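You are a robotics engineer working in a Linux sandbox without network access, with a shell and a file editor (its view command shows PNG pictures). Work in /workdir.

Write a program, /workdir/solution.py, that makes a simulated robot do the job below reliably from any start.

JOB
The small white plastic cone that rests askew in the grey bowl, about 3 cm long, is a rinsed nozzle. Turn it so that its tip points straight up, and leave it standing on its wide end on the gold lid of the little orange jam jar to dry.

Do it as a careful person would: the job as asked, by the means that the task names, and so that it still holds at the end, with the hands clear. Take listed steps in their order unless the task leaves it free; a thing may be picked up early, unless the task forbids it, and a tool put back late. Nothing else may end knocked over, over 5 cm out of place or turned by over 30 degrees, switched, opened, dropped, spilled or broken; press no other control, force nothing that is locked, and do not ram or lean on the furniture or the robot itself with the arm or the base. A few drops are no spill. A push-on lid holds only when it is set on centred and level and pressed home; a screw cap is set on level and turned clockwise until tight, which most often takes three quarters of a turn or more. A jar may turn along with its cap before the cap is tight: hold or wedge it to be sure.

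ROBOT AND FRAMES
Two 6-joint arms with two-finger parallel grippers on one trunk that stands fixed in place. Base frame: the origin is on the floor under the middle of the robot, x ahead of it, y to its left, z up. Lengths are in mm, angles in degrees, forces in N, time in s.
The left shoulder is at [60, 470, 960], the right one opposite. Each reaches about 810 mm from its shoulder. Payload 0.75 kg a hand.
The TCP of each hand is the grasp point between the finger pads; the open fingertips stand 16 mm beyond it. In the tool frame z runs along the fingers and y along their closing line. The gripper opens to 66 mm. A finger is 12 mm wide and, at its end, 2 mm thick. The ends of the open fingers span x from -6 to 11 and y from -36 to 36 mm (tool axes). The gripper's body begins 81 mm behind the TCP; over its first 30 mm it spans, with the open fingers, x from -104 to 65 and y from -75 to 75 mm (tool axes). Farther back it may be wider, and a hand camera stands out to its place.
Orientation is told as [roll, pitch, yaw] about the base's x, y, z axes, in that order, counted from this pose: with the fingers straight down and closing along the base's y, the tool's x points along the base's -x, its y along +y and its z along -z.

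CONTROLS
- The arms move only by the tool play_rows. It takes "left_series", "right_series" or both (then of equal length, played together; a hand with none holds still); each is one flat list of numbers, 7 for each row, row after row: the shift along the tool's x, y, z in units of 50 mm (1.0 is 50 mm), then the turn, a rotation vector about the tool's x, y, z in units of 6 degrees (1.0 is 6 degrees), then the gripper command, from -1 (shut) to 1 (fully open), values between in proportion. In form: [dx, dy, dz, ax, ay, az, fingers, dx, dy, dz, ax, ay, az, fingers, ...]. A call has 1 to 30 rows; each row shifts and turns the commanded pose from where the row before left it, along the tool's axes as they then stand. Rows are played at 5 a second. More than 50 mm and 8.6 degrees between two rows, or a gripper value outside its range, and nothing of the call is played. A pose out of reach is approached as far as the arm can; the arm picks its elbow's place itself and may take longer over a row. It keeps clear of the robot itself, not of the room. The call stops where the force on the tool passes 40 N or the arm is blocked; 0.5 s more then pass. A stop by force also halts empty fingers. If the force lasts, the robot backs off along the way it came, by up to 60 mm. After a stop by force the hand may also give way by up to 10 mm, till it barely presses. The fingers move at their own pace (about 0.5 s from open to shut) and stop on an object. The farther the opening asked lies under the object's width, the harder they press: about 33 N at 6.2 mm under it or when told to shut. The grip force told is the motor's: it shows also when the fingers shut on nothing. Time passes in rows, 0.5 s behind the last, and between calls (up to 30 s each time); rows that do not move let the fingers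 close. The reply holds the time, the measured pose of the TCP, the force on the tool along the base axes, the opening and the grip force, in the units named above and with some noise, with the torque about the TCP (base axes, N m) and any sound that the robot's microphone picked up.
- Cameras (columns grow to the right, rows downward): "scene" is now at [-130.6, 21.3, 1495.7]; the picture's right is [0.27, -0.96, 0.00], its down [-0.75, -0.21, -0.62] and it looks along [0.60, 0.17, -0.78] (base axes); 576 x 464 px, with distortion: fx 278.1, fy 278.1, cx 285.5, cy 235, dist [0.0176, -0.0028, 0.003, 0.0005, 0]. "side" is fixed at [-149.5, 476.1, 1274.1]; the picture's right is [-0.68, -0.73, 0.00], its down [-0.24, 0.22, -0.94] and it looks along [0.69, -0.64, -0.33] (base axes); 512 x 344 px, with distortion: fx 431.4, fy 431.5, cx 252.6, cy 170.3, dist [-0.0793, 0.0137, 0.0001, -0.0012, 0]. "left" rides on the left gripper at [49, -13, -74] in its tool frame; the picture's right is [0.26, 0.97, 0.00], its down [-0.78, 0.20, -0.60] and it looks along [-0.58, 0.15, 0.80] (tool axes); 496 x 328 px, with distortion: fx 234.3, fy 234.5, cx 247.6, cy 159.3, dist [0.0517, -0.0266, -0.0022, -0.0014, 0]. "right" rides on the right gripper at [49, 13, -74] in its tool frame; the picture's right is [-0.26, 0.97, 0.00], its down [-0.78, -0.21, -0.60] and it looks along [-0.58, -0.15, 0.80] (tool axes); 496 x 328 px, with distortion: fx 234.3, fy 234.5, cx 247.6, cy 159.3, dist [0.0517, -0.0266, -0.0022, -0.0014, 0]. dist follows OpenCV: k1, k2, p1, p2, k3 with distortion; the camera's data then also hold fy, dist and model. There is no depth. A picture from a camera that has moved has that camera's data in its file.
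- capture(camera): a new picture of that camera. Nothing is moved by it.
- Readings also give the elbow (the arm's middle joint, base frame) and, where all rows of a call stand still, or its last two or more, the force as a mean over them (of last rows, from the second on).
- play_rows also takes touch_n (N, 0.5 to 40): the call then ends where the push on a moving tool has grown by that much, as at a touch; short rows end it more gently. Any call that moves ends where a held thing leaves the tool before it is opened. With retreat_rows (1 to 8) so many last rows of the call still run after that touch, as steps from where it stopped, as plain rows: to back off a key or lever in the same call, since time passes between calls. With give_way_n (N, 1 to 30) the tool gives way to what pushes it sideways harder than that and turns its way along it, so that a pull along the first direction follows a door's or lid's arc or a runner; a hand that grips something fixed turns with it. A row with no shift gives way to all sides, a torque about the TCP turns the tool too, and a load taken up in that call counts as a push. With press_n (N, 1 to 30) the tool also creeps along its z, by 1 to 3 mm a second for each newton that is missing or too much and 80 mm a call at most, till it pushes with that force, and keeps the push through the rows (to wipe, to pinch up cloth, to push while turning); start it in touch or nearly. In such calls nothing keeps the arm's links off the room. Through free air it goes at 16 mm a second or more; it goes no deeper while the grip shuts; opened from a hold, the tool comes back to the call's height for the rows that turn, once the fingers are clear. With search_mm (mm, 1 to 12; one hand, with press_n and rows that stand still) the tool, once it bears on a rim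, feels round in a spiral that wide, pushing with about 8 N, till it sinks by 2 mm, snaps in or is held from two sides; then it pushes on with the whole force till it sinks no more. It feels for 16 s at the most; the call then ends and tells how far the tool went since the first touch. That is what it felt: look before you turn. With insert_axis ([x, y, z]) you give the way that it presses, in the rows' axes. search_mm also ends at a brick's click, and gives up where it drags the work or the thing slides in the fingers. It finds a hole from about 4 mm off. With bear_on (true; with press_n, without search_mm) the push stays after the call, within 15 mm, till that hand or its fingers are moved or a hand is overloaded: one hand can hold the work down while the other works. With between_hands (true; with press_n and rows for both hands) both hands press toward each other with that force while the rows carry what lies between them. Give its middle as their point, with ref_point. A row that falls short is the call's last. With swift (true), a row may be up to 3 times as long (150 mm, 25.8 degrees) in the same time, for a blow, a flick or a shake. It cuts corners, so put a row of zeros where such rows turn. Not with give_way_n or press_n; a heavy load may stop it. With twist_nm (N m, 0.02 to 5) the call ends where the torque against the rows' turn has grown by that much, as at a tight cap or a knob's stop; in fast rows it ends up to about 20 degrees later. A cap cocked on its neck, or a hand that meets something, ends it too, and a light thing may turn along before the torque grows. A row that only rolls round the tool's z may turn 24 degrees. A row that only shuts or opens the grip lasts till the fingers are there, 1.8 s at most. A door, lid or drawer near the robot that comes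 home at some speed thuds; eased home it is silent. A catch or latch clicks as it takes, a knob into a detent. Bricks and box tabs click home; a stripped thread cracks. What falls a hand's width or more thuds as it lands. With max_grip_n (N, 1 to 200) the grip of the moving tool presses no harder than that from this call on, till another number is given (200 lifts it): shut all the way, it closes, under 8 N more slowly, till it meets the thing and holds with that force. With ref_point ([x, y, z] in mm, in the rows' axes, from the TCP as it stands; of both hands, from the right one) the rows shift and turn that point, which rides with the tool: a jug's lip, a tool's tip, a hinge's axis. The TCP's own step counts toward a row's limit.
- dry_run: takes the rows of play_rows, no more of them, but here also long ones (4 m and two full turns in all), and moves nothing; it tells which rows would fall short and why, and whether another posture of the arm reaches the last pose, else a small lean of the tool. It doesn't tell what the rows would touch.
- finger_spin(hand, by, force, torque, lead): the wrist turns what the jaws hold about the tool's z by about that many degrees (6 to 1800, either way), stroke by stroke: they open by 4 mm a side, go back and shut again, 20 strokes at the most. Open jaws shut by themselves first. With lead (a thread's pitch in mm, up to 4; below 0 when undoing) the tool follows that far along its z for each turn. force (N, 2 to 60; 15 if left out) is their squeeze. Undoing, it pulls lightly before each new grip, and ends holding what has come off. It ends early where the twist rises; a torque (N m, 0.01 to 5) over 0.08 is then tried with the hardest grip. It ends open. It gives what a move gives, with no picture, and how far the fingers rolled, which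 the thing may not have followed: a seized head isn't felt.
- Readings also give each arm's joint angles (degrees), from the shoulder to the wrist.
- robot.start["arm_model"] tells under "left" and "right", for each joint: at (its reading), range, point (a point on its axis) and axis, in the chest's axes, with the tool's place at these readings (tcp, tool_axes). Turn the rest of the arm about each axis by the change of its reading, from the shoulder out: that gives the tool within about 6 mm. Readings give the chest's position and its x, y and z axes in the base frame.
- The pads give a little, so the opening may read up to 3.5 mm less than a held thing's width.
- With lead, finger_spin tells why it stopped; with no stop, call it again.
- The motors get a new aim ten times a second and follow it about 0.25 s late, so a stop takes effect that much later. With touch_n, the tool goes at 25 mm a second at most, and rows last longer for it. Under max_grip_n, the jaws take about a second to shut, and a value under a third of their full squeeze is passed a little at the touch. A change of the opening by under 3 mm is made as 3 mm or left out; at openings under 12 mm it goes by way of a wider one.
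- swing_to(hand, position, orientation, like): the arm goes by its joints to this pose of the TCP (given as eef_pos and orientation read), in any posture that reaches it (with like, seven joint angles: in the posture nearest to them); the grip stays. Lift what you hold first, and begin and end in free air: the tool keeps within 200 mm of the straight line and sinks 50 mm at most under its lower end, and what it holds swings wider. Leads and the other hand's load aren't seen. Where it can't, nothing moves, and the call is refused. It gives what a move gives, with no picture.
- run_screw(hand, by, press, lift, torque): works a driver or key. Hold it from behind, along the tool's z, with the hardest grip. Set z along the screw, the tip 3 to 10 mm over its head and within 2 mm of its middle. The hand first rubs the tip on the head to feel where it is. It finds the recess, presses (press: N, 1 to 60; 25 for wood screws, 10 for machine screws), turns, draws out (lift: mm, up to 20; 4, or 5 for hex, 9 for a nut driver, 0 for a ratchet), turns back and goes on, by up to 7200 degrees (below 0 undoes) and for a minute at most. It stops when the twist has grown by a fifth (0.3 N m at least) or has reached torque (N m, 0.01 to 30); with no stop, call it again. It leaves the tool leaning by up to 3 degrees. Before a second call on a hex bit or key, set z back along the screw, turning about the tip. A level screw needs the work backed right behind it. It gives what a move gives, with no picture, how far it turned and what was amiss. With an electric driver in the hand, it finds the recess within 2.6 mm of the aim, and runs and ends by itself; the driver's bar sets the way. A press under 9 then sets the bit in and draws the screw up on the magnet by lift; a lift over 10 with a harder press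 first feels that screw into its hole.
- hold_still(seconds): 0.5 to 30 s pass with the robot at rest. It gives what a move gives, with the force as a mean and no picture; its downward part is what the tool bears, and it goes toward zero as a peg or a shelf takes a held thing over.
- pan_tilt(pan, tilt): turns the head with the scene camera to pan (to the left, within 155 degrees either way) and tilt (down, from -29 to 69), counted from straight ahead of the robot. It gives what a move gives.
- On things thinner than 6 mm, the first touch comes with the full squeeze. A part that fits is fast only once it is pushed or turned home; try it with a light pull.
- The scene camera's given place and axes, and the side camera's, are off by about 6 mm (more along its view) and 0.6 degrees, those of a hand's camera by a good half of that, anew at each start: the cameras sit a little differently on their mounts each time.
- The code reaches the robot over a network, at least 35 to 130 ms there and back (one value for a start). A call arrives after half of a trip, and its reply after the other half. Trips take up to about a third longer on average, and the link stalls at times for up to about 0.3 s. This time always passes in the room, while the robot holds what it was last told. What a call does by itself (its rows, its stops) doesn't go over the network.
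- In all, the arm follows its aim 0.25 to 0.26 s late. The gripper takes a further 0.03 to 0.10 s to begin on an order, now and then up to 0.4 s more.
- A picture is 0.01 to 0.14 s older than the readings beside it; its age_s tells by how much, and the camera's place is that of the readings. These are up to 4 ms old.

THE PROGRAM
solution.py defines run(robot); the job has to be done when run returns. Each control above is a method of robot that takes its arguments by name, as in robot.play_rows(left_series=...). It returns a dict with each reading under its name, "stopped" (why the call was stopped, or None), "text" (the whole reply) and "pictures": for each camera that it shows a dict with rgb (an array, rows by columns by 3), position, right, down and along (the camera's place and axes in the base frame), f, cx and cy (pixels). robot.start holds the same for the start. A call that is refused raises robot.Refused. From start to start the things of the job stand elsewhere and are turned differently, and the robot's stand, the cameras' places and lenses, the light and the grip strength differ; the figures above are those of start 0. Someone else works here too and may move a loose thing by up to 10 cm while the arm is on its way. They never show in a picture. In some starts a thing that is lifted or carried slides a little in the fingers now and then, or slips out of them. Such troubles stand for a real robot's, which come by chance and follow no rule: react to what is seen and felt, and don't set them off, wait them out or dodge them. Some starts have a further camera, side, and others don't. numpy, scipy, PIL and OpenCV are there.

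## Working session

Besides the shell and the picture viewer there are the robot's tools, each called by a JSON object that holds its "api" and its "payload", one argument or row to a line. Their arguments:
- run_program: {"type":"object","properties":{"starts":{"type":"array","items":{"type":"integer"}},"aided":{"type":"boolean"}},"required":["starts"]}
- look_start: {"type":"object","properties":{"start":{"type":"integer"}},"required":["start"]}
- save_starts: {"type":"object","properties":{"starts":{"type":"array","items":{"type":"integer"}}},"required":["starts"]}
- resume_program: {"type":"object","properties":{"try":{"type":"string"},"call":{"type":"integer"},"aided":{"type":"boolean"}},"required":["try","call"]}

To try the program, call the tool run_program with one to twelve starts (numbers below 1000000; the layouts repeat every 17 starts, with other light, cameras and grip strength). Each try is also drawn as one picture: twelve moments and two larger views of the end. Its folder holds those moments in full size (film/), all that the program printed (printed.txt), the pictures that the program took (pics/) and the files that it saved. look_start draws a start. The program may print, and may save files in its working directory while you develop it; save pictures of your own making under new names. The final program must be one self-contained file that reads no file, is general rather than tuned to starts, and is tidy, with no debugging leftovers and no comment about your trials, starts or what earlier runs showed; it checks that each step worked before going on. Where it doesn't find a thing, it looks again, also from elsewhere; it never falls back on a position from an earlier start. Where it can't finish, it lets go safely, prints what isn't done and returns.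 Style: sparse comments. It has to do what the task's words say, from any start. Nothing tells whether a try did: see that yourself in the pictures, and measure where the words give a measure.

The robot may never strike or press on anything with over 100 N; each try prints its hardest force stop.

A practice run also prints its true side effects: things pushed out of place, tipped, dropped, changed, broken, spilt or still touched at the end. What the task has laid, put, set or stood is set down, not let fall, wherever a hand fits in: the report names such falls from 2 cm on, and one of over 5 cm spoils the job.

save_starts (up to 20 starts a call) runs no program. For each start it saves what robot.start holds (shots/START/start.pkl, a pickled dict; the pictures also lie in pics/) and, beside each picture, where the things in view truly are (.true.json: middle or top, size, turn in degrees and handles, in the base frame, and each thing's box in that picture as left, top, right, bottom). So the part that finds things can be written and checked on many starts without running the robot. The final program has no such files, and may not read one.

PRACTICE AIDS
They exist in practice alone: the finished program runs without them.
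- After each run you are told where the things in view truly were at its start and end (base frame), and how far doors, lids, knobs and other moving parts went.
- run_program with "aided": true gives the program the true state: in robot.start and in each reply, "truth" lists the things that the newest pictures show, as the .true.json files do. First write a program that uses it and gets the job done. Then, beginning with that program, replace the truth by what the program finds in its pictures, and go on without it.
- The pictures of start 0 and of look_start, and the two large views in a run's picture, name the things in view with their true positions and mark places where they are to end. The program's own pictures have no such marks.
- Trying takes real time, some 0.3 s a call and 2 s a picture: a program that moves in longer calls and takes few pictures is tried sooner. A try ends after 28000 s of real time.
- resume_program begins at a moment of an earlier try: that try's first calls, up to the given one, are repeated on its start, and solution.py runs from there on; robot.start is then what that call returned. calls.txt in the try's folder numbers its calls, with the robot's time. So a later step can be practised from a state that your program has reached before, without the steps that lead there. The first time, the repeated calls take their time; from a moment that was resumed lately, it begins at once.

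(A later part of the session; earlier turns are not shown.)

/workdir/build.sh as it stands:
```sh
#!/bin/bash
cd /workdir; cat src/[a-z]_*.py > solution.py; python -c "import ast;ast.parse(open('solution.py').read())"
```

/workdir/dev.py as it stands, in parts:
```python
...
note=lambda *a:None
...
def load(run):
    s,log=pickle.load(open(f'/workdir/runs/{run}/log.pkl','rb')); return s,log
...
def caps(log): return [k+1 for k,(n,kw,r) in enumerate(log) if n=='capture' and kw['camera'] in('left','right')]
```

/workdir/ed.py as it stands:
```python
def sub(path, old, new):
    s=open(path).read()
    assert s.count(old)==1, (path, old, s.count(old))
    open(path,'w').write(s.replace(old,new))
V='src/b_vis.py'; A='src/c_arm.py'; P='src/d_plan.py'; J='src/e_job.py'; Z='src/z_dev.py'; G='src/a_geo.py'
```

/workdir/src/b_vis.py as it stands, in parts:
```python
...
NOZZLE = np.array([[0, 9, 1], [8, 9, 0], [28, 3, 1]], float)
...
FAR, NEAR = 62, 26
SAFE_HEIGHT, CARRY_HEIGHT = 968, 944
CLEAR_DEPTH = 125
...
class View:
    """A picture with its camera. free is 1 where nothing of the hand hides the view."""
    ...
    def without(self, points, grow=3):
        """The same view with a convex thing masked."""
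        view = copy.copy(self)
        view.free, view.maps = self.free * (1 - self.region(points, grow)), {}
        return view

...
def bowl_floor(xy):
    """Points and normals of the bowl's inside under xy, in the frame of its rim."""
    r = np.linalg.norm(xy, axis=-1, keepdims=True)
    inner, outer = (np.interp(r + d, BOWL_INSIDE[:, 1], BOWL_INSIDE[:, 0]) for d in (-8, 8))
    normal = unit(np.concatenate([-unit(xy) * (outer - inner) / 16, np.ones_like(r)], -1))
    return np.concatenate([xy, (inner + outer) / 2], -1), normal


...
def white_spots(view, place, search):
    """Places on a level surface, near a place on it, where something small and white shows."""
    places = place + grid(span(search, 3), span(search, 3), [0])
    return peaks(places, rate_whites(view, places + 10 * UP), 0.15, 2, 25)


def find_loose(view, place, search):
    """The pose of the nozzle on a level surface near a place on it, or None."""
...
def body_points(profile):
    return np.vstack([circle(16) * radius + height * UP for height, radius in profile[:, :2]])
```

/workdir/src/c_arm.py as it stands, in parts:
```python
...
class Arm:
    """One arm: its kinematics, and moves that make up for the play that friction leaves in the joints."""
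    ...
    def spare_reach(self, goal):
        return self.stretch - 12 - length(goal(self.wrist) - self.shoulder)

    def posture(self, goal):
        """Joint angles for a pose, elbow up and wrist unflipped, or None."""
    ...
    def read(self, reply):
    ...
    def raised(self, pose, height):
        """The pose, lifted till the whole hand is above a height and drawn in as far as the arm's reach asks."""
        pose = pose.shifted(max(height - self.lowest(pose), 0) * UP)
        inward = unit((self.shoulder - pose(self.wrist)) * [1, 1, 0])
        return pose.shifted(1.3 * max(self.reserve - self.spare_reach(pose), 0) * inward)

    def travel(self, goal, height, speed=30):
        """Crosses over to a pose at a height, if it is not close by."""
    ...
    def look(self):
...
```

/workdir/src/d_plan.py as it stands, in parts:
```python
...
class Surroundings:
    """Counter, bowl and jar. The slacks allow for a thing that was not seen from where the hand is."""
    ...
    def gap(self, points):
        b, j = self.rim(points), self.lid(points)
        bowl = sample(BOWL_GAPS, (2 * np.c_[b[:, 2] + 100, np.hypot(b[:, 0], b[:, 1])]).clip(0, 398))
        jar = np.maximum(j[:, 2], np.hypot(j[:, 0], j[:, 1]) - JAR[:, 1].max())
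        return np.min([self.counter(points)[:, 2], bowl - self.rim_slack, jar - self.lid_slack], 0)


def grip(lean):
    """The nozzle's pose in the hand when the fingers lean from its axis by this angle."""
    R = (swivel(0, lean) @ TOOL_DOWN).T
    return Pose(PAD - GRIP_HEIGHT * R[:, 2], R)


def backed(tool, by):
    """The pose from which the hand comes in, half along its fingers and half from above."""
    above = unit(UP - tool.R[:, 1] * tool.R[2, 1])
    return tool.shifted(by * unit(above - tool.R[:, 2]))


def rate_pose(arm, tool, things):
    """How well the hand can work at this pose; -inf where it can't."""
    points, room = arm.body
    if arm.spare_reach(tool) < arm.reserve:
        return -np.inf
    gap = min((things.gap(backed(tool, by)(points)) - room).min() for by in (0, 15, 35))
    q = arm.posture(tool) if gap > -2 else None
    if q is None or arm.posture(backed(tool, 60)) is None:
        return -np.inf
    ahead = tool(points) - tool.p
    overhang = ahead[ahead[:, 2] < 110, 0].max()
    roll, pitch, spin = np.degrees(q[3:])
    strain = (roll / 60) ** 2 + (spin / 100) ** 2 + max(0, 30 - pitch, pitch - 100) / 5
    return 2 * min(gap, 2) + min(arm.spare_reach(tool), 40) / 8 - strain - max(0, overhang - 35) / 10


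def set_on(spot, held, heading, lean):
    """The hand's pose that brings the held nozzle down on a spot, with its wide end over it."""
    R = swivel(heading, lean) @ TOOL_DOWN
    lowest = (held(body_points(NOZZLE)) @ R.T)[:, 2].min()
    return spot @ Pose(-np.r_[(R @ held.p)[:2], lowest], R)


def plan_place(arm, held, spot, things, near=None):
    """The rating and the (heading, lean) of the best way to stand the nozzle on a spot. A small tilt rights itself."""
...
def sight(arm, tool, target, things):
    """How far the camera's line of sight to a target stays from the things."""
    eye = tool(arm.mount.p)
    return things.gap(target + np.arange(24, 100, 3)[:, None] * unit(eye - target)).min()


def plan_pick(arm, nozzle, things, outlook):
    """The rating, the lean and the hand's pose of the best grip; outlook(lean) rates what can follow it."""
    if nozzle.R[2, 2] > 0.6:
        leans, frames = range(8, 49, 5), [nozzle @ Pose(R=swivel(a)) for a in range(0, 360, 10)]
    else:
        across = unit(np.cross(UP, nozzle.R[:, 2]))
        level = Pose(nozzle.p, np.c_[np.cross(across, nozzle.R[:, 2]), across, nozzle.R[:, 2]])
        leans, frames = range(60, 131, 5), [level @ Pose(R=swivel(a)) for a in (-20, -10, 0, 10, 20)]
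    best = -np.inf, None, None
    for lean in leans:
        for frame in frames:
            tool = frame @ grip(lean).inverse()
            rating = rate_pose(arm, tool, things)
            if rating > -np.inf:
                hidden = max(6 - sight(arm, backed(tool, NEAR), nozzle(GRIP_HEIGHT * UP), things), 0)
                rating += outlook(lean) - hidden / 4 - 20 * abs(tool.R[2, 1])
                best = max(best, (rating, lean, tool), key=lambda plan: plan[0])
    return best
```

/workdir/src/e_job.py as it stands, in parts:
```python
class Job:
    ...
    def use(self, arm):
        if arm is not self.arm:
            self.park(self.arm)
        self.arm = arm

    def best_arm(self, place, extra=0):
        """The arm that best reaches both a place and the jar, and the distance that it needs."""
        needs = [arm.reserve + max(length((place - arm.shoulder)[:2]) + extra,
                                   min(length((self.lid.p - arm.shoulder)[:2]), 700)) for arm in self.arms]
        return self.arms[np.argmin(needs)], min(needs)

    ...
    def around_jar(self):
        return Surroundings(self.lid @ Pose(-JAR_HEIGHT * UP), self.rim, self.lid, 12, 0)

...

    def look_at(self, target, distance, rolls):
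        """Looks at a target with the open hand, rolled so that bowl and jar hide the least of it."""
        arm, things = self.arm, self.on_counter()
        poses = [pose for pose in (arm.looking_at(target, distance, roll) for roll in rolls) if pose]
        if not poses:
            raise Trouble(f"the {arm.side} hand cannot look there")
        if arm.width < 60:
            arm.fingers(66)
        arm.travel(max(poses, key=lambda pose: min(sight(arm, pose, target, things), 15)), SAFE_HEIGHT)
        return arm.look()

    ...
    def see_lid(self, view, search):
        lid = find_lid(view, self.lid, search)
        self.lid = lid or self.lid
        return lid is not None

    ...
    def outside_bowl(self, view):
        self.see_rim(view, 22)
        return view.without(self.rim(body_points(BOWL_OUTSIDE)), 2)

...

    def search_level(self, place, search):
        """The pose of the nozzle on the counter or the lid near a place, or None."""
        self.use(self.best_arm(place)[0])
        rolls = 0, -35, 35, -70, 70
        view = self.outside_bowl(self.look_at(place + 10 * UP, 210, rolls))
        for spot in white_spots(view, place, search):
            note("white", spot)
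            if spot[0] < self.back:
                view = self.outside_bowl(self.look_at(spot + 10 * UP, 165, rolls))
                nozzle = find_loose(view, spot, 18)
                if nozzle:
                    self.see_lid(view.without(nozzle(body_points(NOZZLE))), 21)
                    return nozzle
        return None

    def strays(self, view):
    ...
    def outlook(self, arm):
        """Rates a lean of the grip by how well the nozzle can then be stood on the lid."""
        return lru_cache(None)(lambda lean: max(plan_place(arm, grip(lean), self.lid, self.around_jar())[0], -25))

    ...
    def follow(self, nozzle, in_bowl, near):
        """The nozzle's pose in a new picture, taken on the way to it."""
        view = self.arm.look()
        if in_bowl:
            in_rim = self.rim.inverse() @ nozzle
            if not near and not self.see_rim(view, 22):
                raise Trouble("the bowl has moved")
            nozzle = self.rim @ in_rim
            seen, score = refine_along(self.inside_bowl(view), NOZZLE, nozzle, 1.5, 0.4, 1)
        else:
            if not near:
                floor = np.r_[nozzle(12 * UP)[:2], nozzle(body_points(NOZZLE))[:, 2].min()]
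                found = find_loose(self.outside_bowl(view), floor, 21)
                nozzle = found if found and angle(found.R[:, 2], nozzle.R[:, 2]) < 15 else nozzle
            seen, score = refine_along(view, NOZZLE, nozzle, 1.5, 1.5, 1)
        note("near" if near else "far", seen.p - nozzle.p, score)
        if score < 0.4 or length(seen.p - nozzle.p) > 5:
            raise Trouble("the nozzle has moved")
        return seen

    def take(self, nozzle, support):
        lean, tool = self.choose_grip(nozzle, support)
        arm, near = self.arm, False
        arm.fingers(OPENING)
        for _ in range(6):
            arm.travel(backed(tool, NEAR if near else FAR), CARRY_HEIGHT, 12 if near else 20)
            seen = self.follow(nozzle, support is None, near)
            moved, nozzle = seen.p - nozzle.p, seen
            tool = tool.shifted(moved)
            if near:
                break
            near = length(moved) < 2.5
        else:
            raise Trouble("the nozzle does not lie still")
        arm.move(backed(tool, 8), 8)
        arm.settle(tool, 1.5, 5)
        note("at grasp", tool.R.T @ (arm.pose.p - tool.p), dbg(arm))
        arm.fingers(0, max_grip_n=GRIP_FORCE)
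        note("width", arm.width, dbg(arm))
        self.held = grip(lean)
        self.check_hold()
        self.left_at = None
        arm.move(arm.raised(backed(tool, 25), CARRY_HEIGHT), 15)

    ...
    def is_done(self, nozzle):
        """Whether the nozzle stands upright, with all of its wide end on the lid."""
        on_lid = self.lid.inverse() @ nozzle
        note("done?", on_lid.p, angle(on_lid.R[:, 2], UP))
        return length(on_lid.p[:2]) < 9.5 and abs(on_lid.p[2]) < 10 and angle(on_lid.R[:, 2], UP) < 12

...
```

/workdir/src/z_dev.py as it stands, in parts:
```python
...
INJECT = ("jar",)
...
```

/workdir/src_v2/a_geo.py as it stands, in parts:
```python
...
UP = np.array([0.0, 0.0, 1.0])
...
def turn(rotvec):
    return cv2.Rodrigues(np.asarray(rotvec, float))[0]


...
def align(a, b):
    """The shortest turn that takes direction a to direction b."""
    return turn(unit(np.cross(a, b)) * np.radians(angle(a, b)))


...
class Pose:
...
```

{"api": "run_program", "payload": {
  "starts": [20,17,21,26,30,33],
  "aided": true
}}

```text
start 20: the program ran to its end; ended at 89 s after 55 calls; force stops 0; side effects: none; picture: runs/009_start20/film.png
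truly, at the start (base frame, mm): sealant nozzle middle [466.0, -114.0, 873.0], turned 179.0 degrees; apricot jam jar middle [501.0, -196.0, 872.0], turned 157.0 degrees; front ring key middle [466.0, -418.0, 856.0], slid to -0.0 (shut 0.0, open 2.0); back ring key middle [466.0, -363.0, 856.0], slid to -0.0 (shut 0.0, open 2.0); hob minus key middle [466.0, -473.0, 856.0], slid to -0.0 (shut 0.0, open 2.0); hob power key middle [466.0, -308.0, 856.0], slid to -0.0 (shut 0.0, open 2.0); bowl middle [460.0, -89.0, 880.0], turned 180.0 degrees; hob plus key middle [466.0, -528.0, 856.0], slid to -0.0 (shut 0.0, open 2.0); cutlery drawer middle [538.0, -377.0, 712.0], slid to 0.0 (shut 0.0, open 350.0)
truly, at the end (base frame, mm): sealant nozzle middle [500.0, -197.0, 907.0], turned 52.0 degrees; apricot jam jar middle [501.0, -196.0, 872.0], turned 157.0 degrees; hob minus key middle [466.0, -473.0, 856.0], slid to -0.0 (shut 0.0, open 2.0); front ring key middle [466.0, -418.0, 856.0], slid to -0.0 (shut 0.0, open 2.0); hob plus key middle [466.0, -528.0, 856.0], slid to -0.0 (shut 0.0, open 2.0); hob power key middle [466.0, -308.0, 856.0], slid to -0.0 (shut 0.0, open 2.0)
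truly, parts that move: front ring key slides from 0 (shut) to 2 (open) mm: -0 at the start, -0 to -0 on the way, -0 at the end; back ring key slides from 0 (shut) to 2 (open) mm: -0 at the start, -0 to -0 on the way, -0 at the end; hob minus key slides from 0 (shut) to 2 (open) mm: -0 at the start, -0 to -0 on the way, -0 at the end; hob power key slides from 0 (shut) to 2 (open) mm: -0 at the start, -0 to -0 on the way, -0 at the end; hob plus key slides from 0 (shut) to 2 (open) mm: -0 at the start, -0 to -0 on the way, -0 at the end; cutlery drawer slides from 0 (shut) to 350 (open) mm: 0 at the start, 0 to 0 on the way, 0 at the end; right sink cupboard door turns from 0 (shut) to 100 (open) degrees: 0 at the start, 0 to 0 on the way, 0 at the end
The nozzle stands on the lid.

start 17: the program ran to its end; ended at 134 s after 73 calls; force stops 0; side effects: none; picture: runs/009_start17/film.png
truly, at the start (base frame, mm): sealant nozzle middle [466.0, 174.0, 873.0], turned 179.0 degrees; apricot jam jar middle [447.0, -78.0, 872.0], turned -70.0 degrees; bowl middle [460.0, 199.0, 880.0], turned -180.0 degrees; hob power key middle [466.0, -358.0, 856.0], slid to -0.0 (shut 0.0, open 2.0); back ring key middle [466.0, -413.0, 856.0], slid to -0.0 (shut 0.0, open 2.0)
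truly, at the end (base frame, mm): sealant nozzle middle [447.0, -78.0, 907.0], turned 152.0 degrees; apricot jam jar middle [447.0, -78.0, 872.0], turned -70.0 degrees; front ring key middle [466.0, -468.0, 856.0], slid to -0.0 (shut 0.0, open 2.0); back ring key middle [466.0, -413.0, 856.0], slid to -0.0 (shut 0.0, open 2.0); hob minus key middle [466.0, -523.0, 856.0], slid to -0.0 (shut 0.0, open 2.0); hob power key middle [466.0, -358.0, 856.0], slid to -0.0 (shut 0.0, open 2.0); hob plus key middle [466.0, -578.0, 856.0], slid to -0.0 (shut 0.0, open 2.0); bowl middle [459.0, 201.0, 880.0], turned 180.0 degrees
truly, parts that move: hob power key slides from 0 (shut) to 2 (open) mm: -0 at the start, -0 to -0 on the way, -0 at the end; back ring key slides from 0 (shut) to 2 (open) mm: -0 at the start, -0 to -0 on the way, -0 at the end; front ring key slides from 0 (shut) to 2 (open) mm: -0 at the start, -0 to -0 on the way, -0 at the end; hob minus key slides from 0 (shut) to 2 (open) mm: -0 at the start, -0 to -0 on the way, -0 at the end; hob plus key slides from 0 (shut) to 2 (open) mm: -0 at the start, -0 to -0 on the way, -0 at the end; tap spout turns from -28 (shut) to 28 (open) degrees: 0 at the start, 0 to 0 on the way, 0 at the end; cutlery drawer slides from 0 (shut) to 350 (open) mm: 0 at the start, 0 to 0 on the way, 0 at the end
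Setback: the nozzle has moved.
The nozzle stands on the lid.

start 21: the program ran to its end; ended at 124 s after 77 calls; force stops 0; side effects: none; picture: runs/009_start21/film.png
truly, at the start (base frame, mm): sealant nozzle middle [366.0, -12.0, 873.0], turned 179.0 degrees; apricot jam jar middle [261.0, -155.0, 872.0], turned -10.0 degrees; bowl middle [360.0, 13.0, 880.0], turned -180.0 degrees; hob power key middle [366.0, -258.0, 856.0], slid to -0.0 (shut 0.0, open 2.0); back ring key middle [366.0, -313.0, 856.0], slid to -0.0 (shut 0.0, open 2.0); front ring key middle [366.0, -368.0, 856.0], slid to -0.0 (shut 0.0, open 2.0); hob minus key middle [366.0, -423.0, 856.0], slid to -0.0 (shut 0.0, open 2.0); hob plus key middle [366.0, -478.0, 856.0], slid to -0.0 (shut 0.0, open 2.0); cutlery drawer middle [438.0, -327.0, 712.0], slid to 0.0 (shut 0.0, open 350.0)
truly, at the end (base frame, mm): sealant nozzle middle [260.0, -156.0, 907.0], turned -178.0 degrees; apricot jam jar middle [261.0, -155.0, 872.0], turned -10.0 degrees; hob minus key middle [366.0, -423.0, 856.0], slid to -0.0 (shut 0.0, open 2.0); hob plus key middle [366.0, -478.0, 856.0], slid to -0.0 (shut 0.0, open 2.0); front ring key middle [366.0, -368.0, 856.0], slid to -0.0 (shut 0.0, open 2.0); back ring key middle [366.0, -313.0, 856.0], slid to -0.0 (shut 0.0, open 2.0); hob power key middle [366.0, -258.0, 856.0], slid to -0.0 (shut 0.0, open 2.0); cutlery drawer middle [438.0, -327.0, 712.0], slid to 0.0 (shut 0.0, open 350.0)
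truly, parts that move: hob power key slides from 0 (shut) to 2 (open) mm: -0 at the start, -0 to -0 on the way, -0 at the end; back ring key slides from 0 (shut) to 2 (open) mm: -0 at the start, -0 to -0 on the way, -0 at the end; front ring key slides from 0 (shut) to 2 (open) mm: -0 at the start, -0 to -0 on the way, -0 at the end; hob minus key slides from 0 (shut) to 2 (open) mm: -0 at the start, -0 to -0 on the way, -0 at the end; hob plus key slides from 0 (shut) to 2 (open) mm: -0 at the start, -0 to -0 on the way, -0 at the end; cutlery drawer slides from 0 (shut) to 350 (open) mm: 0 at the start, 0 to 0 on the way, 0 at the end; right sink cupboard door turns from 0 (shut) to 100 (open) degrees: 0 at the start, 0 to 0 on the way, 0 at the end
Setback: the nozzle has moved.
The nozzle stands on the lid.

start 26: the program ran to its end; ended at 107 s after 61 calls; force stops 0; side effects: none; picture: runs/009_start26/film.png
truly, at the start (base frame, mm): sealant nozzle middle [416.0, 183.0, 873.0], turned 179.0 degrees; apricot jam jar middle [456.0, 77.0, 872.0], turned 106.0 degrees; bowl middle [410.0, 208.0, 880.0], turned 180.0 degrees; hob power key middle [416.0, -308.0, 856.0], slid to -0.0 (shut 0.0, open 2.0); back ring key middle [416.0, -363.0, 856.0], slid to -0.0 (shut 0.0, open 2.0); front ring key middle [416.0, -418.0, 856.0], slid to -0.0 (shut 0.0, open 2.0)
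truly, at the end (base frame, mm): sealant nozzle middle [455.0, 78.0, 907.0], turned 177.0 degrees; apricot jam jar middle [456.0, 77.0, 872.0], turned 106.0 degrees; hob minus key middle [416.0, -473.0, 856.0], slid to -0.0 (shut 0.0, open 2.0); front ring key middle [416.0, -418.0, 856.0], slid to -0.0 (shut 0.0, open 2.0); hob plus key middle [416.0, -528.0, 856.0], slid to -0.0 (shut 0.0, open 2.0); back ring key middle [416.0, -363.0, 856.0], slid to -0.0 (shut 0.0, open 2.0); hob power key middle [416.0, -308.0, 856.0], slid to -0.0 (shut 0.0, open 2.0); bowl middle [410.0, 208.0, 880.0], turned -180.0 degrees; cutlery drawer middle [488.0, -377.0, 712.0], slid to 0.0 (shut 0.0, open 350.0)
truly, parts that move: hob power key slides from 0 (shut) to 2 (open) mm: -0 at the start, -0 to -0 on the way, -0 at the end; back ring key slides from 0 (shut) to 2 (open) mm: -0 at the start, -0 to -0 on the way, -0 at the end; front ring key slides from 0 (shut) to 2 (open) mm: -0 at the start, -0 to -0 on the way, -0 at the end; cutlery drawer slides from 0 (shut) to 350 (open) mm: 0 at the start, 0 to 0 on the way, 0 at the end; tap spout turns from -28 (shut) to 28 (open) degrees: 0 at the start, 0 to 0 on the way, 0 at the end; hob minus key slides from 0 (shut) to 2 (open) mm: -0 at the start, -0 to -0 on the way, -0 at the end; hob plus key slides from 0 (shut) to 2 (open) mm: -0 at the start, -0 to -0 on the way, -0 at the end
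The nozzle stands on the lid.

start 30: the program ran to its end; ended at 168 s after 106 calls; force stops 0; side effects: none; picture: runs/009_start30/film.png
truly, at the start (base frame, mm): sealant nozzle middle [416.0, -2.0, 873.0], turned 179.0 degrees; apricot jam jar middle [384.0, -159.0, 872.0], turned 159.0 degrees; back ring key middle [416.0, -313.0, 856.0], slid to -0.0 (shut 0.0, open 2.0); hob power key middle [416.0, -258.0, 856.0], slid to -0.0 (shut 0.0, open 2.0); front ring key middle [416.0, -368.0, 856.0], slid to -0.0 (shut 0.0, open 2.0); bowl middle [410.0, 23.0, 880.0], turned 180.0 degrees; hob minus key middle [416.0, -423.0, 856.0], slid to -0.0 (shut 0.0, open 2.0); hob plus key middle [416.0, -478.0, 856.0], slid to -0.0 (shut 0.0, open 2.0); cutlery drawer middle [488.0, -327.0, 712.0], slid to 0.0 (shut 0.0, open 350.0)
truly, at the end (base frame, mm): sealant nozzle middle [381.0, -159.0, 907.0], turned -148.0 degrees; apricot jam jar middle [384.0, -159.0, 872.0], turned 159.0 degrees; hob minus key middle [416.0, -423.0, 856.0], slid to -0.0 (shut 0.0, open 2.0); hob plus key middle [416.0, -478.0, 856.0], slid to -0.0 (shut 0.0, open 2.0); front ring key middle [416.0, -368.0, 856.0], slid to -0.0 (shut 0.0, open 2.0); back ring key middle [416.0, -313.0, 856.0], slid to -0.0 (shut 0.0, open 2.0); hob power key middle [416.0, -258.0, 856.0], slid to -0.0 (shut 0.0, open 2.0)
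truly, parts that move: back ring key slides from 0 (shut) to 2 (open) mm: -0 at the start, -0 to -0 on the way, -0 at the end; hob power key slides from 0 (shut) to 2 (open) mm: -0 at the start, -0 to -0 on the way, -0 at the end; front ring key slides from 0 (shut) to 2 (open) mm: -0 at the start, -0 to -0 on the way, -0 at the end; hob minus key slides from 0 (shut) to 2 (open) mm: -0 at the start, -0 to -0 on the way, -0 at the end; hob plus key slides from 0 (shut) to 2 (open) mm: -0 at the start, -0 to -0 on the way, -0 at the end; cutlery drawer slides from 0 (shut) to 350 (open) mm: 0 at the start, 0 to 0 on the way, 0 at the end; right sink cupboard door turns from 0 (shut) to 100 (open) degrees: 0 at the start, 0 to 0 on the way, 0 at the end
The nozzle stands on the lid.

start 33: the program ran to its end; ended at 92 s after 53 calls; force stops 0; side effects: none; picture: runs/009_start33/film.png
truly, at the start (base frame, mm): sealant nozzle middle [466.0, 203.0, 873.0], turned 179.0 degrees; apricot jam jar middle [474.0, 48.0, 872.0], turned -30.0 degrees; bowl middle [460.0, 228.0, 880.0], turned 180.0 degrees
truly, at the end (base frame, mm): sealant nozzle middle [472.0, 50.0, 907.0], turned 64.0 degrees; apricot jam jar middle [474.0, 48.0, 872.0], turned -30.0 degrees; hob minus key middle [466.0, -473.0, 856.0], slid to -0.0 (shut 0.0, open 2.0); front ring key middle [466.0, -418.0, 856.0], slid to -0.0 (shut 0.0, open 2.0); hob plus key middle [466.0, -528.0, 856.0], slid to -0.0 (shut 0.0, open 2.0); back ring key middle [466.0, -363.0, 856.0], slid to -0.0 (shut 0.0, open 2.0); bowl middle [460.0, 228.0, 880.0], turned 180.0 degrees
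truly, parts that move: tap spout turns from -28 (shut) to 28 (open) degrees: 0 at the start, 0 to 0 on the way, 0 at the end; hob power key slides from 0 (shut) to 2 (open) mm: -0 at the start, -0 to -0 on the way, -0 at the end; hob minus key slides from 0 (shut) to 2 (open) mm: -0 at the start, -0 to -0 on the way, -0 at the end; front ring key slides from 0 (shut) to 2 (open) mm: -0 at the start, -0 to -0 on the way, -0 at the end; hob plus key slides from 0 (shut) to 2 (open) mm: -0 at the start, -0 to -0 on the way, -0 at the end; back ring key slides from 0 (shut) to 2 (open) mm: -0 at the start, -0 to -0 on the way, -0 at the end
The nozzle stands on the lid.
```

```bash
cd /workdir; for k in 20 17 21 26 30 33; do echo "== $k"; sed -n '/INJECT/,$p' runs/009_start$k/notes.txt | grep -v "held\|lower\|scene\|loose" | sed 's/np.float64//; s/\[(\[.*//' | cut -c1-130; done
```

```text
== 20
[26] INJECT jar [ 498.31 -277.54  893.  ]
[27] stance 7.10 (0, (8.796227752095099))
[30] see lid [ 4.68 75.81 -3.06] [-1.99  1.2 ] [0.14, 0.02, 0.53, 0.13]
[30] stance 8.39 (0, (8.172293886170834))
[32] see lid [-2.01  0.57  7.19] [-1.96  2.12] [0.6, 0.1, 0.6, 0.1]
[32] stance 7.54 (-12, (8.326015912524072))
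[34] see lid [ 0.65  1.61 -1.29] [-1.22  1.91] [0.62, 0.12, 0.62, 0.12]
[36] see lid [-0.01  1.55 -0.78] [-1.24  2.45] [0.61, 0.14, 0.61, 0.14]
[42] see lid [ 0.11  0.79 -0.43] [-1.25  2.66] [0.6, 0.16, 0.19, 0.02]
[42] base over lid [ 0.2  -1.03 -1.66] 
[43] open 28.00 
[46] see lid [ 0.15 -2.66  0.6 ] [-1.44  2.12] [0.61, 0.11, 0.61, 0.11]
[46] done? [-0.34 -0.72 -0.6 ] 1.77
== 17
[42] INJECT jar [426.62   9.77 893.  ]
[43] stance 6.42 (-24, (24.063676207275133))
[45] see lid [ 27.55 -78.19  -8.15] [0.78 1.73] [0.14, -0.0, 0.58, 0.15]
[45] stance 1.93 (-36, (34.07076355420648))
[47] see lid [-4.98  0.62  2.12] [2.49 2.32] [0.69, 0.17, 0.69, 0.17]
[47] stance 2.18 (-36, (34.35617239552046))
[49] see lid [ 0.95 -0.99  0.34] [2.29 2.33] [0.66, 0.19, 0.66, 0.19]
[51] see lid [-0.12  0.49  2.38] [4.54 3.2 ] [0.59, 0.19, 0.58, 0.19]
[58] see lid [ 0.9  -0.09  0.45] [2.82 2.68] [0.58, 0.16, 0.58, 0.16]
[58] base over lid [-0.99  0.54  2.21] 
[59] open 27.70 
[62] see lid [-4.46 -1.58 -0.61] [3.65 4.13] [0.38, 0.13, 0.47, 0.06]
[62] done? [-0.04 -0.54  0.32] 1.90
== 21
[47] INJECT jar [ 300.17 -100.93  893.  ]
[48] stance 7.88 (12, (15.571578798184717))
[50] see lid [-27.82 -65.5    5.9 ] [0.65 0.77] [0.16, 0.01, 0.62, 0.18]
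[50] stance 6.35 (12, (14.762855592979795))
[52] see lid [-2.43 -0.72 -4.17] [-2.03  2.32] [0.72, 0.16, 0.72, 0.16]
[52] stance 6.29 (12, (14.492006557504705))
[54] see lid [-0.99  2.44 -0.11] [-2.18  3.43] [0.72, 0.18, 0.72, 0.18]
[56] see lid [-0.88  1.34  0.01] [-2.21  2.86] [0.7, 0.2, 0.7, 0.2]
[63] see lid [-0.55  1.27  0.64] [-2.31  3.09] [0.67, 0.21, 0.67, 0.21]
[63] base over lid [ 0.24 -1.11 -1.38] 
[64] open 28.10 
[67] see lid [ 1.6  -3.22  0.49] [-1.76  3.05] [0.72, 0.17, 0.72, 0.17]
[67] done? [-0.56 -0.98  0.31] 0.06
== 26
[27] INJECT jar [387.41  25.49 893.  ]
[28] stance 8.73 (-12, (14.70555277440061))
[30] see lid [31.26 76.32 15.52] [-0.63 -0.14] [0.12, 0.01, 0.26, 0.01]
[32] see lid [50.61 82.86  5.81] [-0.19 -1.25] [0.12, 0.0, 0.3, -0.0]
[34] see lid [ 14.87 140.24   8.97] [0.22 0.81] [0.19, 0.0, 0.23, -0.0]
[36] stance 8.80 (-12, (15.445877037827833))
[39] see lid [2.17 1.8  3.18] [-0.65  0.82] [0.61, 0.15, 0.61, 0.15]
[39] stance 8.79 (-12, (12.699902556065792))
[41] see lid [-1.98 -0.1   0.49] [-2.4  -0.11] [0.68, 0.12, 0.68, 0.12]
[43] see lid [-0.14  0.16 -1.02] [-2.29  0.02] [0.7, 0.15, 0.7, 0.15]
[49] see lid [ 0.04 -0.11 -0.86] [-2.19  0.07] [0.66, 0.16, 0.66, 0.16]
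[49] base over lid [ 0.06  1.27 -0.3 ] 
[50] open 28.10 
[53] see lid [1.91 0.26 0.62] [-1.25  0.61] [0.62, 0.12, 0.61, 0.12]
[53] done? [-0.9   1.12  0.29] 0.73
== 30
[33] INJECT jar [ 364.27 -230.71  893.  ]
[34] stance -inf None
[36] aside [ 354.27 -105.    850.  ] [-21.36  -0.41  53.16]
[48] open 28.10 
[54] strays [array([ 361., -108.,  860.])] 0.63
[57] rim [  3.62 -13.66  -6.77] [-0.75  1.97]
[57] white [ 354.27 -120.    850.  ]
[59] rim [1.73 1.65 1.1 ] [-0.8   2.22]
[59] see lid [ -6.35 -13.52   0.1 ] [0.32 0.7 ] [0.53, 0.12, 0.55, 0.11]
[59] grip right ((16.94836975016735), 18) [-8.81  0.36 16.52]
[64] rim None None
[64] far [-0.    0.06 -0.05] 0.79
[66] near [ 1.45  0.77 -0.21] 0.81
[68] at grasp [-0.64  0.46 -0.55] 
[69] width 16.80 
[71] stance 8.76 (12, (17.711321632213007))
[73] see lid [ 1.44  0.43 -3.13] [0.24 0.29] [0.57, 0.12, 0.57, 0.12]
[73] stance 8.72 (12, (18.3926062600133))
[75] see lid [0.65 0.83 2.86] [ 0.17 -0.43] [0.59, 0.15, 0.59, 0.15]
[77] see lid [0.85 0.78 0.53] [-0.02 -0.65] [0.59, 0.17, 0.59, 0.17]
[83] see lid [ 1.44  0.32 -1.64] [ 0.26 -0.47] [0.57, 0.17, 0.57, 0.17]
[83] base over lid [-0.72 -0.41 -0.79] 
[84] open 27.90 
[87] see lid [-3.33 -0.15  1.99] [ 1.13 -0.63] [0.54, 0.14, 0.54, 0.14]
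[87] done? [-2.18  0.09 -0.12] 0.14
== 33
[24] INJECT jar [522.04  65.97 893.  ]
[25] stance 3.97 (-24, (18.417681819707425))
[28] see lid [-50.56 -19.94   3.  ] [0.06 2.51] [0.16, 0.0, 0.37, 0.03]
[30] see lid [-47.97 -24.41  -4.84] [1.45 1.11] [0.14, 0.0, 0.44, 0.03]
[32] see lid [-53.03 -17.52   3.3 ] [-0.59  2.81] [0.19, 0.0, 0.61, 0.15]
[32] stance 6.33 (-24, (13.301259949925328))
[34] see lid [ 1.7  -1.44 -1.82] [0.04 2.66] [0.71, 0.14, 0.71, 0.14]
[34] stance 6.88 (-24, (14.016200893747083))
[36] see lid [0.58 0.86 0.24] [-0.17  1.87] [0.68, 0.16, 0.68, 0.16]
[38] see lid [0.48 1.13 1.51] [0.01 3.  ] [0.67, 0.18, 0.67, 0.18]
[42] see lid [-0.1   0.82  0.96] [-0.27  2.55] [0.63, 0.19, 0.63, 0.19]
[42] base over lid [-0.84  1.11 -0.53] 
[43] open 28.00 
[46] see lid [-1.36 -2.43 -0.66] [0.03 2.32] [0.72, 0.14, 0.72, 0.15]
[46] done? [-0.37  1.74 -2.13] 1.74
```

```bash
cd /workdir && sed -n '1,/open/p' runs/009_start30/notes.txt | sed 's/np.float64//g' | cut -c1-170; grep -h "grip\|at grasp\|width" runs/008_start{19,24}/notes.txt runs/009_start17/notes.txt | cut -c1-170; python - <<'E'
exec(open('dev.py').read())
s,log=load('009_start30'); print(caps(log))
E
```

```text
[3] scene [array([416.,  24., 908.])] [0.45, 0.22]
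[3] scene [array([ 388., -156.,  893.])] [0.3, 0.17]
[7] rim [ -2.78 -11.45  -4.55] [-0.47  2.38]
[11] rim [0.38 3.25 0.91] [-0.52  2.56]
[15] rim [ 0.42 -2.08 -0.5 ] [-0.57  2.35]
[15] in bowl [  3.69 -29.94 -49.5 ] [-0.43 17.17 54.66] 0.65 [0.63 0.68 0.65]
[15] grip left ((-28.983333045940668), 8) [-79.06 -14.72  23.51]
[22] rim [-2.19 10.59  3.18] [1.22 0.73]
[22] far [1.01 0.02 0.39] 0.75
[24] rim [-0.43  0.12 -0.49] [0.94 0.63]
[24] far [-0.04  0.45 -0.22] 0.76
[26] near [ 0.38 -0.4   0.39] 0.67
[31] at grasp [-0.81 -1.48 -0.88] [([416, -2, 873], 15), ([384, -159, 872], 0), ([410, 23, 880], 0)]
[32] width 17.40 [([416, -2, 873], 14), ([384, -159, 872], 0), ([410, 23, 880], 0)]
[33] INJECT jar [ 364.27 -230.71  893.  ]
[34] held [ 2.05  0.85 19.99] 7.18 -9.02 0.70 17.40
[34] stance -inf None
[36] held [ 1.8   0.88 20.14] 6.94 -9.06 0.71 17.40
[36] aside [ 354.27 -105.    850.  ] [-21.36  -0.41  53.16]
[40] lower 8.00 [-0.54  0.64  4.18] [([345, -107, 870], 22), ([384, -159, 872], 0), ([410, 23, 880], 0)]
[41] lower 5.50 [-0.44 -1.46  4.58] [([345, -109, 871], 22), ([384, -159, 872], 0), ([410, 23, 880], 0)]
[42] lower 3.00 [-0.04  0.24  0.88] [([345, -107, 867], 22), ([384, -159, 872], 0), ([410, 23, 880], 0)]
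[43] lower 0.50 [-0.14  0.14  0.38] [([345, -107, 867], 22), ([384, -159, 872], 0), ([410, 23, 880], 0)]
[44] lower -2.00 [ 0.16 -1.26  0.08] [([346, -109, 867], 21), ([384, -159, 872], 0), ([410, 23, 880], 0)]
[45] lower -4.50 [ 1.26 -1.56 -2.72] [([349, -109, 865], 5), ([384, -159, 872], 0), ([410, 23, 880], 0)]
[46] lower -7.00 [ 0.76 -1.06 -2.72] [([349, -109, 865], 5), ([384, -159, 872], 0), ([410, 23, 880], 0)]
[48] open 28.10 [([354, -110, 864], 0), ([384, -159, 872], 0), ([410, 23, 880], 0)]
[12] grip left 9.75 13 [-41.32 -13.21  24.88]
[22] at grasp [ 0.14  1.04 -0.28] [([417, 201, 873], 15), ([394, 55, 872], 0), ([409, 225, 880], 0)]
[23] width 17.70 [([418, 201, 871], 0), ([394, 55, 872], 0), ([409, 224, 880], 0)]
[12] grip left 2.96 13 [-40.02 -12.04  23.64]
[23] at grasp [-0.17  0.9  -0.15] [([416, 38, 873], 15), ([349, -80, 872], 0), ([410, 62, 880], 0)]
[24] width 17.50 [([418, 38, 871], 1), ([349, -80, 872], 0), ([410, 62, 880], 0)]
[12] grip left (np.float64(-2.8783470939705906), 13) [-51.58  -1.34   2.91]
[30] grip left (np.float64(8.359427464983687), 23) [29.24 -0.28 19.62]
[40] at grasp [ 0.22 -0.    0.6 ] [([464, 203, 871], 0), ([447, -78, 872], 0), ([460, 199, 880], 0)]
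[41] width 16.80 [([464, 202, 871], 0), ([447, -78, 872], 0), ([459, 201, 880], 0)]
[7, 11, 15, 22, 24, 26, 34, 36, 57, 59, 64, 66, 71, 73, 75, 77, 83, 87]
```

```bash
cd /workdir
cat t9.py; grep -h "\] grip" runs/00[789]*/notes.txt | sed 's/np.float64//g' | cut -c1-100 | wc -l; for f in runs/00[789]*; do echo $f $(grep -h "\] grip" $f/notes.txt | tail -1 | sed 's/np.float64//g' | cut -c1-100) $(grep -h "held" $f/notes.txt | head -1); done
```

```text
from dev import *
class Rb: pass
for st in range(17):
    s=pickle.load(open(f'shots/{st}/start.pkl','rb')); rb=Rb(); rb.start=s
    T={t['name']:t for t in json.load(open(f'shots/{st}/pics/000_scene.true.json'))['things']}
    b=np.array(T['bowl']['centre'])+[0,0,28.]; j=np.array(T['apricot jam jar']['centre'])+[0,0,21.]
    J=Job(rb); J.rim=Pose(b); J.lid=Pose(j); arm=J.arm=J.best_arm(b,40)[0]; J.first_view=View(s['pictures']['scene'])
    p,n=bowl_floor(np.array([7.,-28.])); noz=Pose(b+p,align(UP,n))
    t=time.time()
    W=Surroundings(Pose(b-58*UP),Pose(b),Pose(j),0,12)
    r,lean,tool=plan_pick(arm,noz,W,J.outlook(arm))
    if tool is None: print(st,arm.side,'none'); continue
    r2,stance=plan_place(arm,grip(lean),J.lid,J.around_jar())
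    print(st,arm.side,'%.1f'%r,lean,np.degrees([np.arctan2(tool.R[1,2],tool.R[0,2]),tool.R[2,1]]),'%d'%arm.spare_reach(tool),'| %.1f'%r2,stance and (stance[0],round(stance[1]),int(arm.spare_reach(set_on(J.lid,grip(lean),*stance)))),'%.1fs'%(time.time()-t),len(J.free_spots()),J.free_spots()[:1])
33
runs/007_start0 [13] grip left -2.34 13 [-67.88 -0.5 2.55] [27] held [ 4.73 0.5 19.66] 11.14 -0.76 0.67 17.20
runs/007_start13 [35] grip right 13.86 18 [43.37 0.88 14.5 ] [48] held [ 2.98 -0.47 19.48] 18.53 0.28 0.75 16.80
runs/007_start4 [14] grip right 7.16 13 [-59.49 -3.92 7.77] [29] held [ 3.89 -0.2 18.51] 11.70 2.17 0.76 17.10
runs/007_start9 [13] grip left 10.16 13 [-36.22 -11.32 24.95] [29] held [ 5.23 0.48 19.35] 19.53 -5.36 0.58 17.40
runs/008_start18 [30] grip left 17.55 13 [-9.48 0.12 12.77] [43] held [ 4.12 0.16 18.17] 14.21 0.09 0.82 17.20
runs/008_start19 [12] grip left 9.75 13 [-41.32 -13.21 24.88] [25] held [ 4.78 1. 20.54] 20.38 -11.88 0.69 17.70
runs/008_start20 [363] grip left -25.51 60 [-52.69 -9.95 32.59] [46] held [ 4.2 0.08 19.56] 18.66 -1.10 0.64 16.80
runs/008_start22 [14] grip right 9.41 13 [-6.61 -9.22 9.48] [25] held [ 4.4 -0.1 18.83] 13.50 -1.20 0.76 17.20
runs/008_start23 [13] grip left 6.58 13 [-37.71 -10.51 22.25] [27] held [ 1.92 0.4 19.58] 14.34 -1.59 0.66 17.10
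runs/008_start24 [12] grip left 2.96 13 [-40.02 -12.04 23.64] [26] held [ 4.35 0.71 19.83] 19.14 -11.00 0.71 17.50
runs/008_start25 [13] grip left 8.13 13 [-93.6 0.27 1.12] [27] held [ 4.09 0.62 19.37] 13.29 -0.23 0.70 16.90
runs/008_start27 [13] grip left 9.30 13 [-40.5 -12.33 23.68] [25] held [ 3.69 0.22 19.94] 15.34 -0.16 0.69 17.10
runs/008_start28 [13] grip left 11.03 8 [-45.44 -9.44 21.7 ] [26] held [ 4.34 0.37 19.2 ] 11.33 0.04 0.69 16.90
runs/008_start29 [14] grip right 4.81 13 [-59.96 -1.23 2.43] [30] held [ 6.54 -0.44 20. ] 14.59 2.93 0.76 17.20
runs/008_start31 [14] grip right 10.65 13 [-57.2 -0.28 5.1 ] [27] held [ 2.66 0.02 19.38] 12.45 -0.99 0.70 17.20
runs/008_start32 [31] grip left 16.99 18 [-15.38 1.4 16.9 ] [44] held [ 5.29 0.32 21.13] 18.61 0.22 0.68 17.00
runs/009_start17 [30] grip left ((8.359427464983687), 23) [29.24 -0.28 19.62] [43] held [ 3.85 0.15 18.69] 24.06 -0.31 0.68 16.80
runs/009_start20 [14] grip right ((6.6132057816396275), 8) [-68.46 -0.23 9.35] [27] held [ 3.37 0.09 19. ] 8.80 -1.22 0.63 16.80
runs/009_start21 [35] grip right ((15.68822104280866), 13) [-4.23 -3.58 14.31] [48] held [ 4.52 -0.3 18.51] 15.57 -0.94 0.76 17.20
runs/009_start26 [12] grip left ((10.2332174455697), 13) [-38.88 -13.03 26.58] [28] held [ 6.97 0.22 21.05] 14.71 0.45 0.71 17.30
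runs/009_start30 [59] grip right ((16.94836975016735), 18) [-8.81 0.36 16.52] [34] held [ 2.05 0.85 19.99] 7.18 -9.02 0.70 17.40
runs/009_start33 [11] grip left ((6.417593273966032), 13) [-30.93 -4.63 5.48] [25] held [ 4.07 0.25 18.52] 13.42 1.13 0.70 17.00
```

```bash
cd /workdir && python - <<'E'
exec(open('ed.py').read())
sub(P,"arm.posture(backed(tool, 60)) is None","arm.posture(arm.raised(backed(tool, FAR), 0)) is None")
sub(P,"- 20 * abs(tool.R[2, 1])","- 40 * abs(tool.R[2, 1])")
sub(J,"            arm.travel(backed(tool, NEAR if near else FAR), CARRY_HEIGHT, 12 if near else 20)\n",
"""            if near:
                arm.travel(backed(tool, NEAR), CARRY_HEIGHT, 12)
            else:
                arm.travel(arm.raised(backed(tool, FAR), 0), CARRY_HEIGHT, 20)
""")
sub(J,'''    def search_level(self, place, search):
        """The pose of the nozzle on the counter or the lid near a place, or None."""
        self.use(self.best_arm(place)[0])
        rolls = 0, -35, 35, -70, 70
        view = self.outside_bowl(self.look_at(place + 10 * UP, 210, rolls))
        for spot in white_spots(view, place, search):
            note("white", spot)
            if spot[0] < self.back:
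                view = self.outside_bowl(self.look_at(spot + 10 * UP, 165, rolls))
                nozzle = find_loose(view, spot, 18)
                if nozzle:
                    self.see_lid(view.without(nozzle(body_points(NOZZLE))), 21)
                    return nozzle
        return None
''','''    def inspect(self, spot):
        """The pose of the nozzle at a spot of the counter or the lid, from a close look, or None."""
        view = self.outside_bowl(self.look_at(spot + 10 * UP, 165))
        nozzle = find_loose(view, spot, 21)
        if nozzle:
            self.see_lid(view.without(nozzle(body_points(NOZZLE))), 21)
        return nozzle

    def search_level(self, place, search):
        self.use(self.best_arm(place)[0])
        view = self.outside_bowl(self.look_at(place + 10 * UP, 210))
        for spot in white_spots(view, place, search):
            note("white", spot)
            nozzle = self.inspect(spot) if spot[0] < self.back else None
            if nozzle:
                return nozzle
        return None
''')
sub(J,"def look_at(self, target, distance, rolls):","def look_at(self, target, distance, rolls=(0, -35, 35, -70, 70)):")
sub(J,'''        view = self.arm.look()
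        nozzle = find_loose(view, self.lid.p, 24)
        return bool(nozzle) and self.see_lid(view.without(nozzle(body_points(NOZZLE))), 21) and self.is_done(nozzle)
''','''        nozzle = self.inspect(self.lid.p)
        return nozzle is not None and self.is_done(nozzle)
''')
E
cat > t9.py <<'E'
from dev import *
class Rb: pass
rnd=np.random.default_rng(int(sys.argv[1]))
for st in map(int,sys.argv[2:]) if sys.argv[2:] else range(17):
    s=pickle.load(open(f'shots/{st}/start.pkl','rb')); rb=Rb(); rb.start=s
    T={t['name']:t for t in json.load(open(f'shots/{st}/pics/000_scene.true.json'))['things']}
    e=rnd.normal(0,4,3)
    b=np.array(T['bowl']['centre'])+[0,0,28.]+e; j=np.array(T['apricot jam jar']['centre'])+[0,0,21.]+e
    J=Job(rb); J.rim=Pose(b,turn(np.r_[rnd.normal(0,.03,2),0])); J.lid=Pose(j); arm=J.arm=J.best_arm(b,40)[0]; J.first_view=View(s['pictures']['scene'])
    p,n=bowl_floor(np.array([7.,-28.5])); noz=J.rim@Pose(p,align(UP,n))
    t=time.time()
    W=Surroundings(J.rim@Pose(-58*UP),J.rim,Pose(j),0,12)
    r,lean,tool=plan_pick(arm,noz,W,J.outlook(arm))
    if tool is None: print(st,arm.side,'none'); continue
    r2,stance=plan_place(arm,grip(lean),J.lid,J.around_jar())
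    print(st,arm.side,'%.1f'%r,lean,np.degrees([np.arctan2(tool.R[1,2],tool.R[0,2]),tool.R[2,1],np.arccos(-tool.R[2,2])]),'%d'%arm.spare_reach(tool),'gap %.1f'%(W.gap(tool(arm.body[0]))-arm.body[1]).min(),'sight %.0f'%sight(arm,backed(tool,NEAR),noz(6.5*UP),W),'| %.1f'%r2,stance and (stance[0],round(stance[1]),int(arm.spare_reach(set_on(J.lid,grip(lean),*stance)))),'%.1fs'%(time.time()-t))
E
python t9.py 0 & python t9.py 1 13 13 13 13 13 13 13 13 0 0 0 0 7 7 7 > /tmp/o2; wait; cat /tmp/o2
```

```text
0 left -2.9 13 [-84.7   0.8   3.1] 84 gap 1.7 sight 21 | -4.1 (-36, 33, 16) 0.4s
1 left 10.8 13 [-71.    0.1   4.7] 155 gap 1.7 sight 21 | 8.8 (-12, 13, 48) 0.6s
2 left 10.5 13 [-67.5  -0.2   3.9] 149 gap 1.7 sight 21 | 8.8 (-12, 13, 77) 0.6s
3 right 12.0 13 [-41.7  -2.    2.7] 45 gap 1.7 sight 22 | 8.9 (12, 13, 98) 0.5s
4 right 9.7 13 [-40.1  -2.2   2.9] 24 gap 1.7 sight 22 | 8.6 (12, 13, 216) 0.4s
5 right 9.3 13 [-71.5  -0.5   3.7] 17 gap 1.7 sight 21 | 8.8 (12, 13, 147) 0.4s
6 left 5.3 13 [-56.3  -0.8   2.1] 46 gap 1.7 sight 21 | 4.1 (-24, 18, 25) 0.5s
7 left 0.9 13 [-43.   -1.2   1.7] 27 gap 1.7 sight 21 | 0.8 (-36, 23, 24) 0.6s
8 left 8.2 13 [-51.   -0.8   1.7] 86 gap 1.7 sight 21 | 6.7 (-12, 13, 22) 0.4s
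9 left 10.7 13 [22.2 -1.5  1.6] 130 gap 1.7 sight 21 | 8.8 (-12, 13, 55) 0.6s
10 left 9.8 13 [-53.5  -0.8   2.7] 193 gap 1.7 sight 21 | 8.6 (-12, 13, 61) 0.7s
11 left 10.2 13 [-60.4  -1.8   5.4] 180 gap 1.7 sight 21 | 8.9 (-12, 13, 94) 0.6s
12 right 9.8 13 [-74.6  -0.3   3.7] 20 gap 1.7 sight 21 | 8.8 (12, 13, 195) 0.5s
13 right 1.9 18 [25.7 -7.5  8.3] 12 gap 0.1 sight 18 | 8.7 (12, 18, 166) 0.2s
14 right 12.6 13 [-79.6  -0.6   3.6] 101 gap 1.7 sight 22 | 8.7 (12, 13, 244) 0.6s
15 left 11.2 13 [-82.   -0.3   2.4] 173 gap 1.7 sight 21 | 8.7 (-12, 13, 99) 0.7s
16 left 7.9 13 [-73.1   0.3   5.4] 105 gap 1.7 sight 21 | 6.1 (-12, 13, 17) 0.5s
13 right none
13 right 2.3 18 [24.9 -5.8  7. ] 15 gap -0.3 sight 18 | 8.8 (12, 18, 171) 0.2s
13 right 1.3 18 [14.8 -7.2  7.9] 13 gap -0.3 sight 18 | 8.7 (12, 18, 171) 0.2s
13 right 1.0 18 [ 7.6 -7.   7.3] 10 gap -0.3 sight 18 | 8.8 (12, 18, 170) 0.2s
13 right 2.4 18 [26.9 -8.4  9.4] 20 gap 0.1 sight 18 | 8.8 (12, 18, 170) 0.3s
13 right 4.4 18 [40.7 -3.4  4.4] 13 gap 0.1 sight 18 | 8.7 (12, 18, 177) 0.2s
13 right 4.8 18 [66.5 -2.7  6.6] 13 gap 0.1 sight 18 | 8.8 (12, 18, 170) 0.2s
13 right 3.8 18 [38.4 -3.6  4.5] 10 gap 0.1 sight 18 | 8.8 (12, 18, 173) 0.2s
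0 left -2.3 13 [-68.4  -0.9   4.6] 94 gap 1.7 sight 21 | -3.9 (-36, 33, 18) 0.4s
0 left -2.1 13 [-89.7   0.3   1.7] 83 gap 1.7 sight 21 | -3.9 (-36, 33, 18) 0.4s
0 left -2.8 13 [-89.5   0.6   3.5] 82 gap 1.7 sight 21 | -4.4 (-36, 33, 14) 0.4s
0 left -1.8 13 [-66.7  -1.2   5.3] 98 gap 1.7 sight 21 | -3.3 (-36, 33, 23) 0.4s
7 left 2.7 13 [-75.4  -0.4   4.7] 38 gap 1.7 sight 21 | 1.4 (-36, 23, 29) 0.6s
7 left 2.9 13 [-78.7  -0.1   5.6] 40 gap 1.7 sight 21 | 1.2 (-36, 23, 28) 0.6s
7 left 0.3 13 [-51.6  -0.8   1.8] 26 gap 1.7 sight 21 | 0.9 (-36, 23, 25) 0.5s
```

```bash
cd /workdir && sed -i 's/^INJECT = .*/INJECT = ("drop",)/' src/z_dev.py && ./build.sh && cat > show.sh <<'E'
#!/bin/bash
# show.sh RUN [grep -v pattern]
for d in runs/$1*; do echo "== $d"; sed -n '/INJECT/,$p' $d/notes.txt | grep -v "${2:-lower\|scene\|rim\|see lid\|^left\|^right}" | sed 's/np.float64//g; s/, (\[[^(]*, (\[.*//' | cut -c1-150; done
E
chmod +x show.sh
```

```text
(no output)
```

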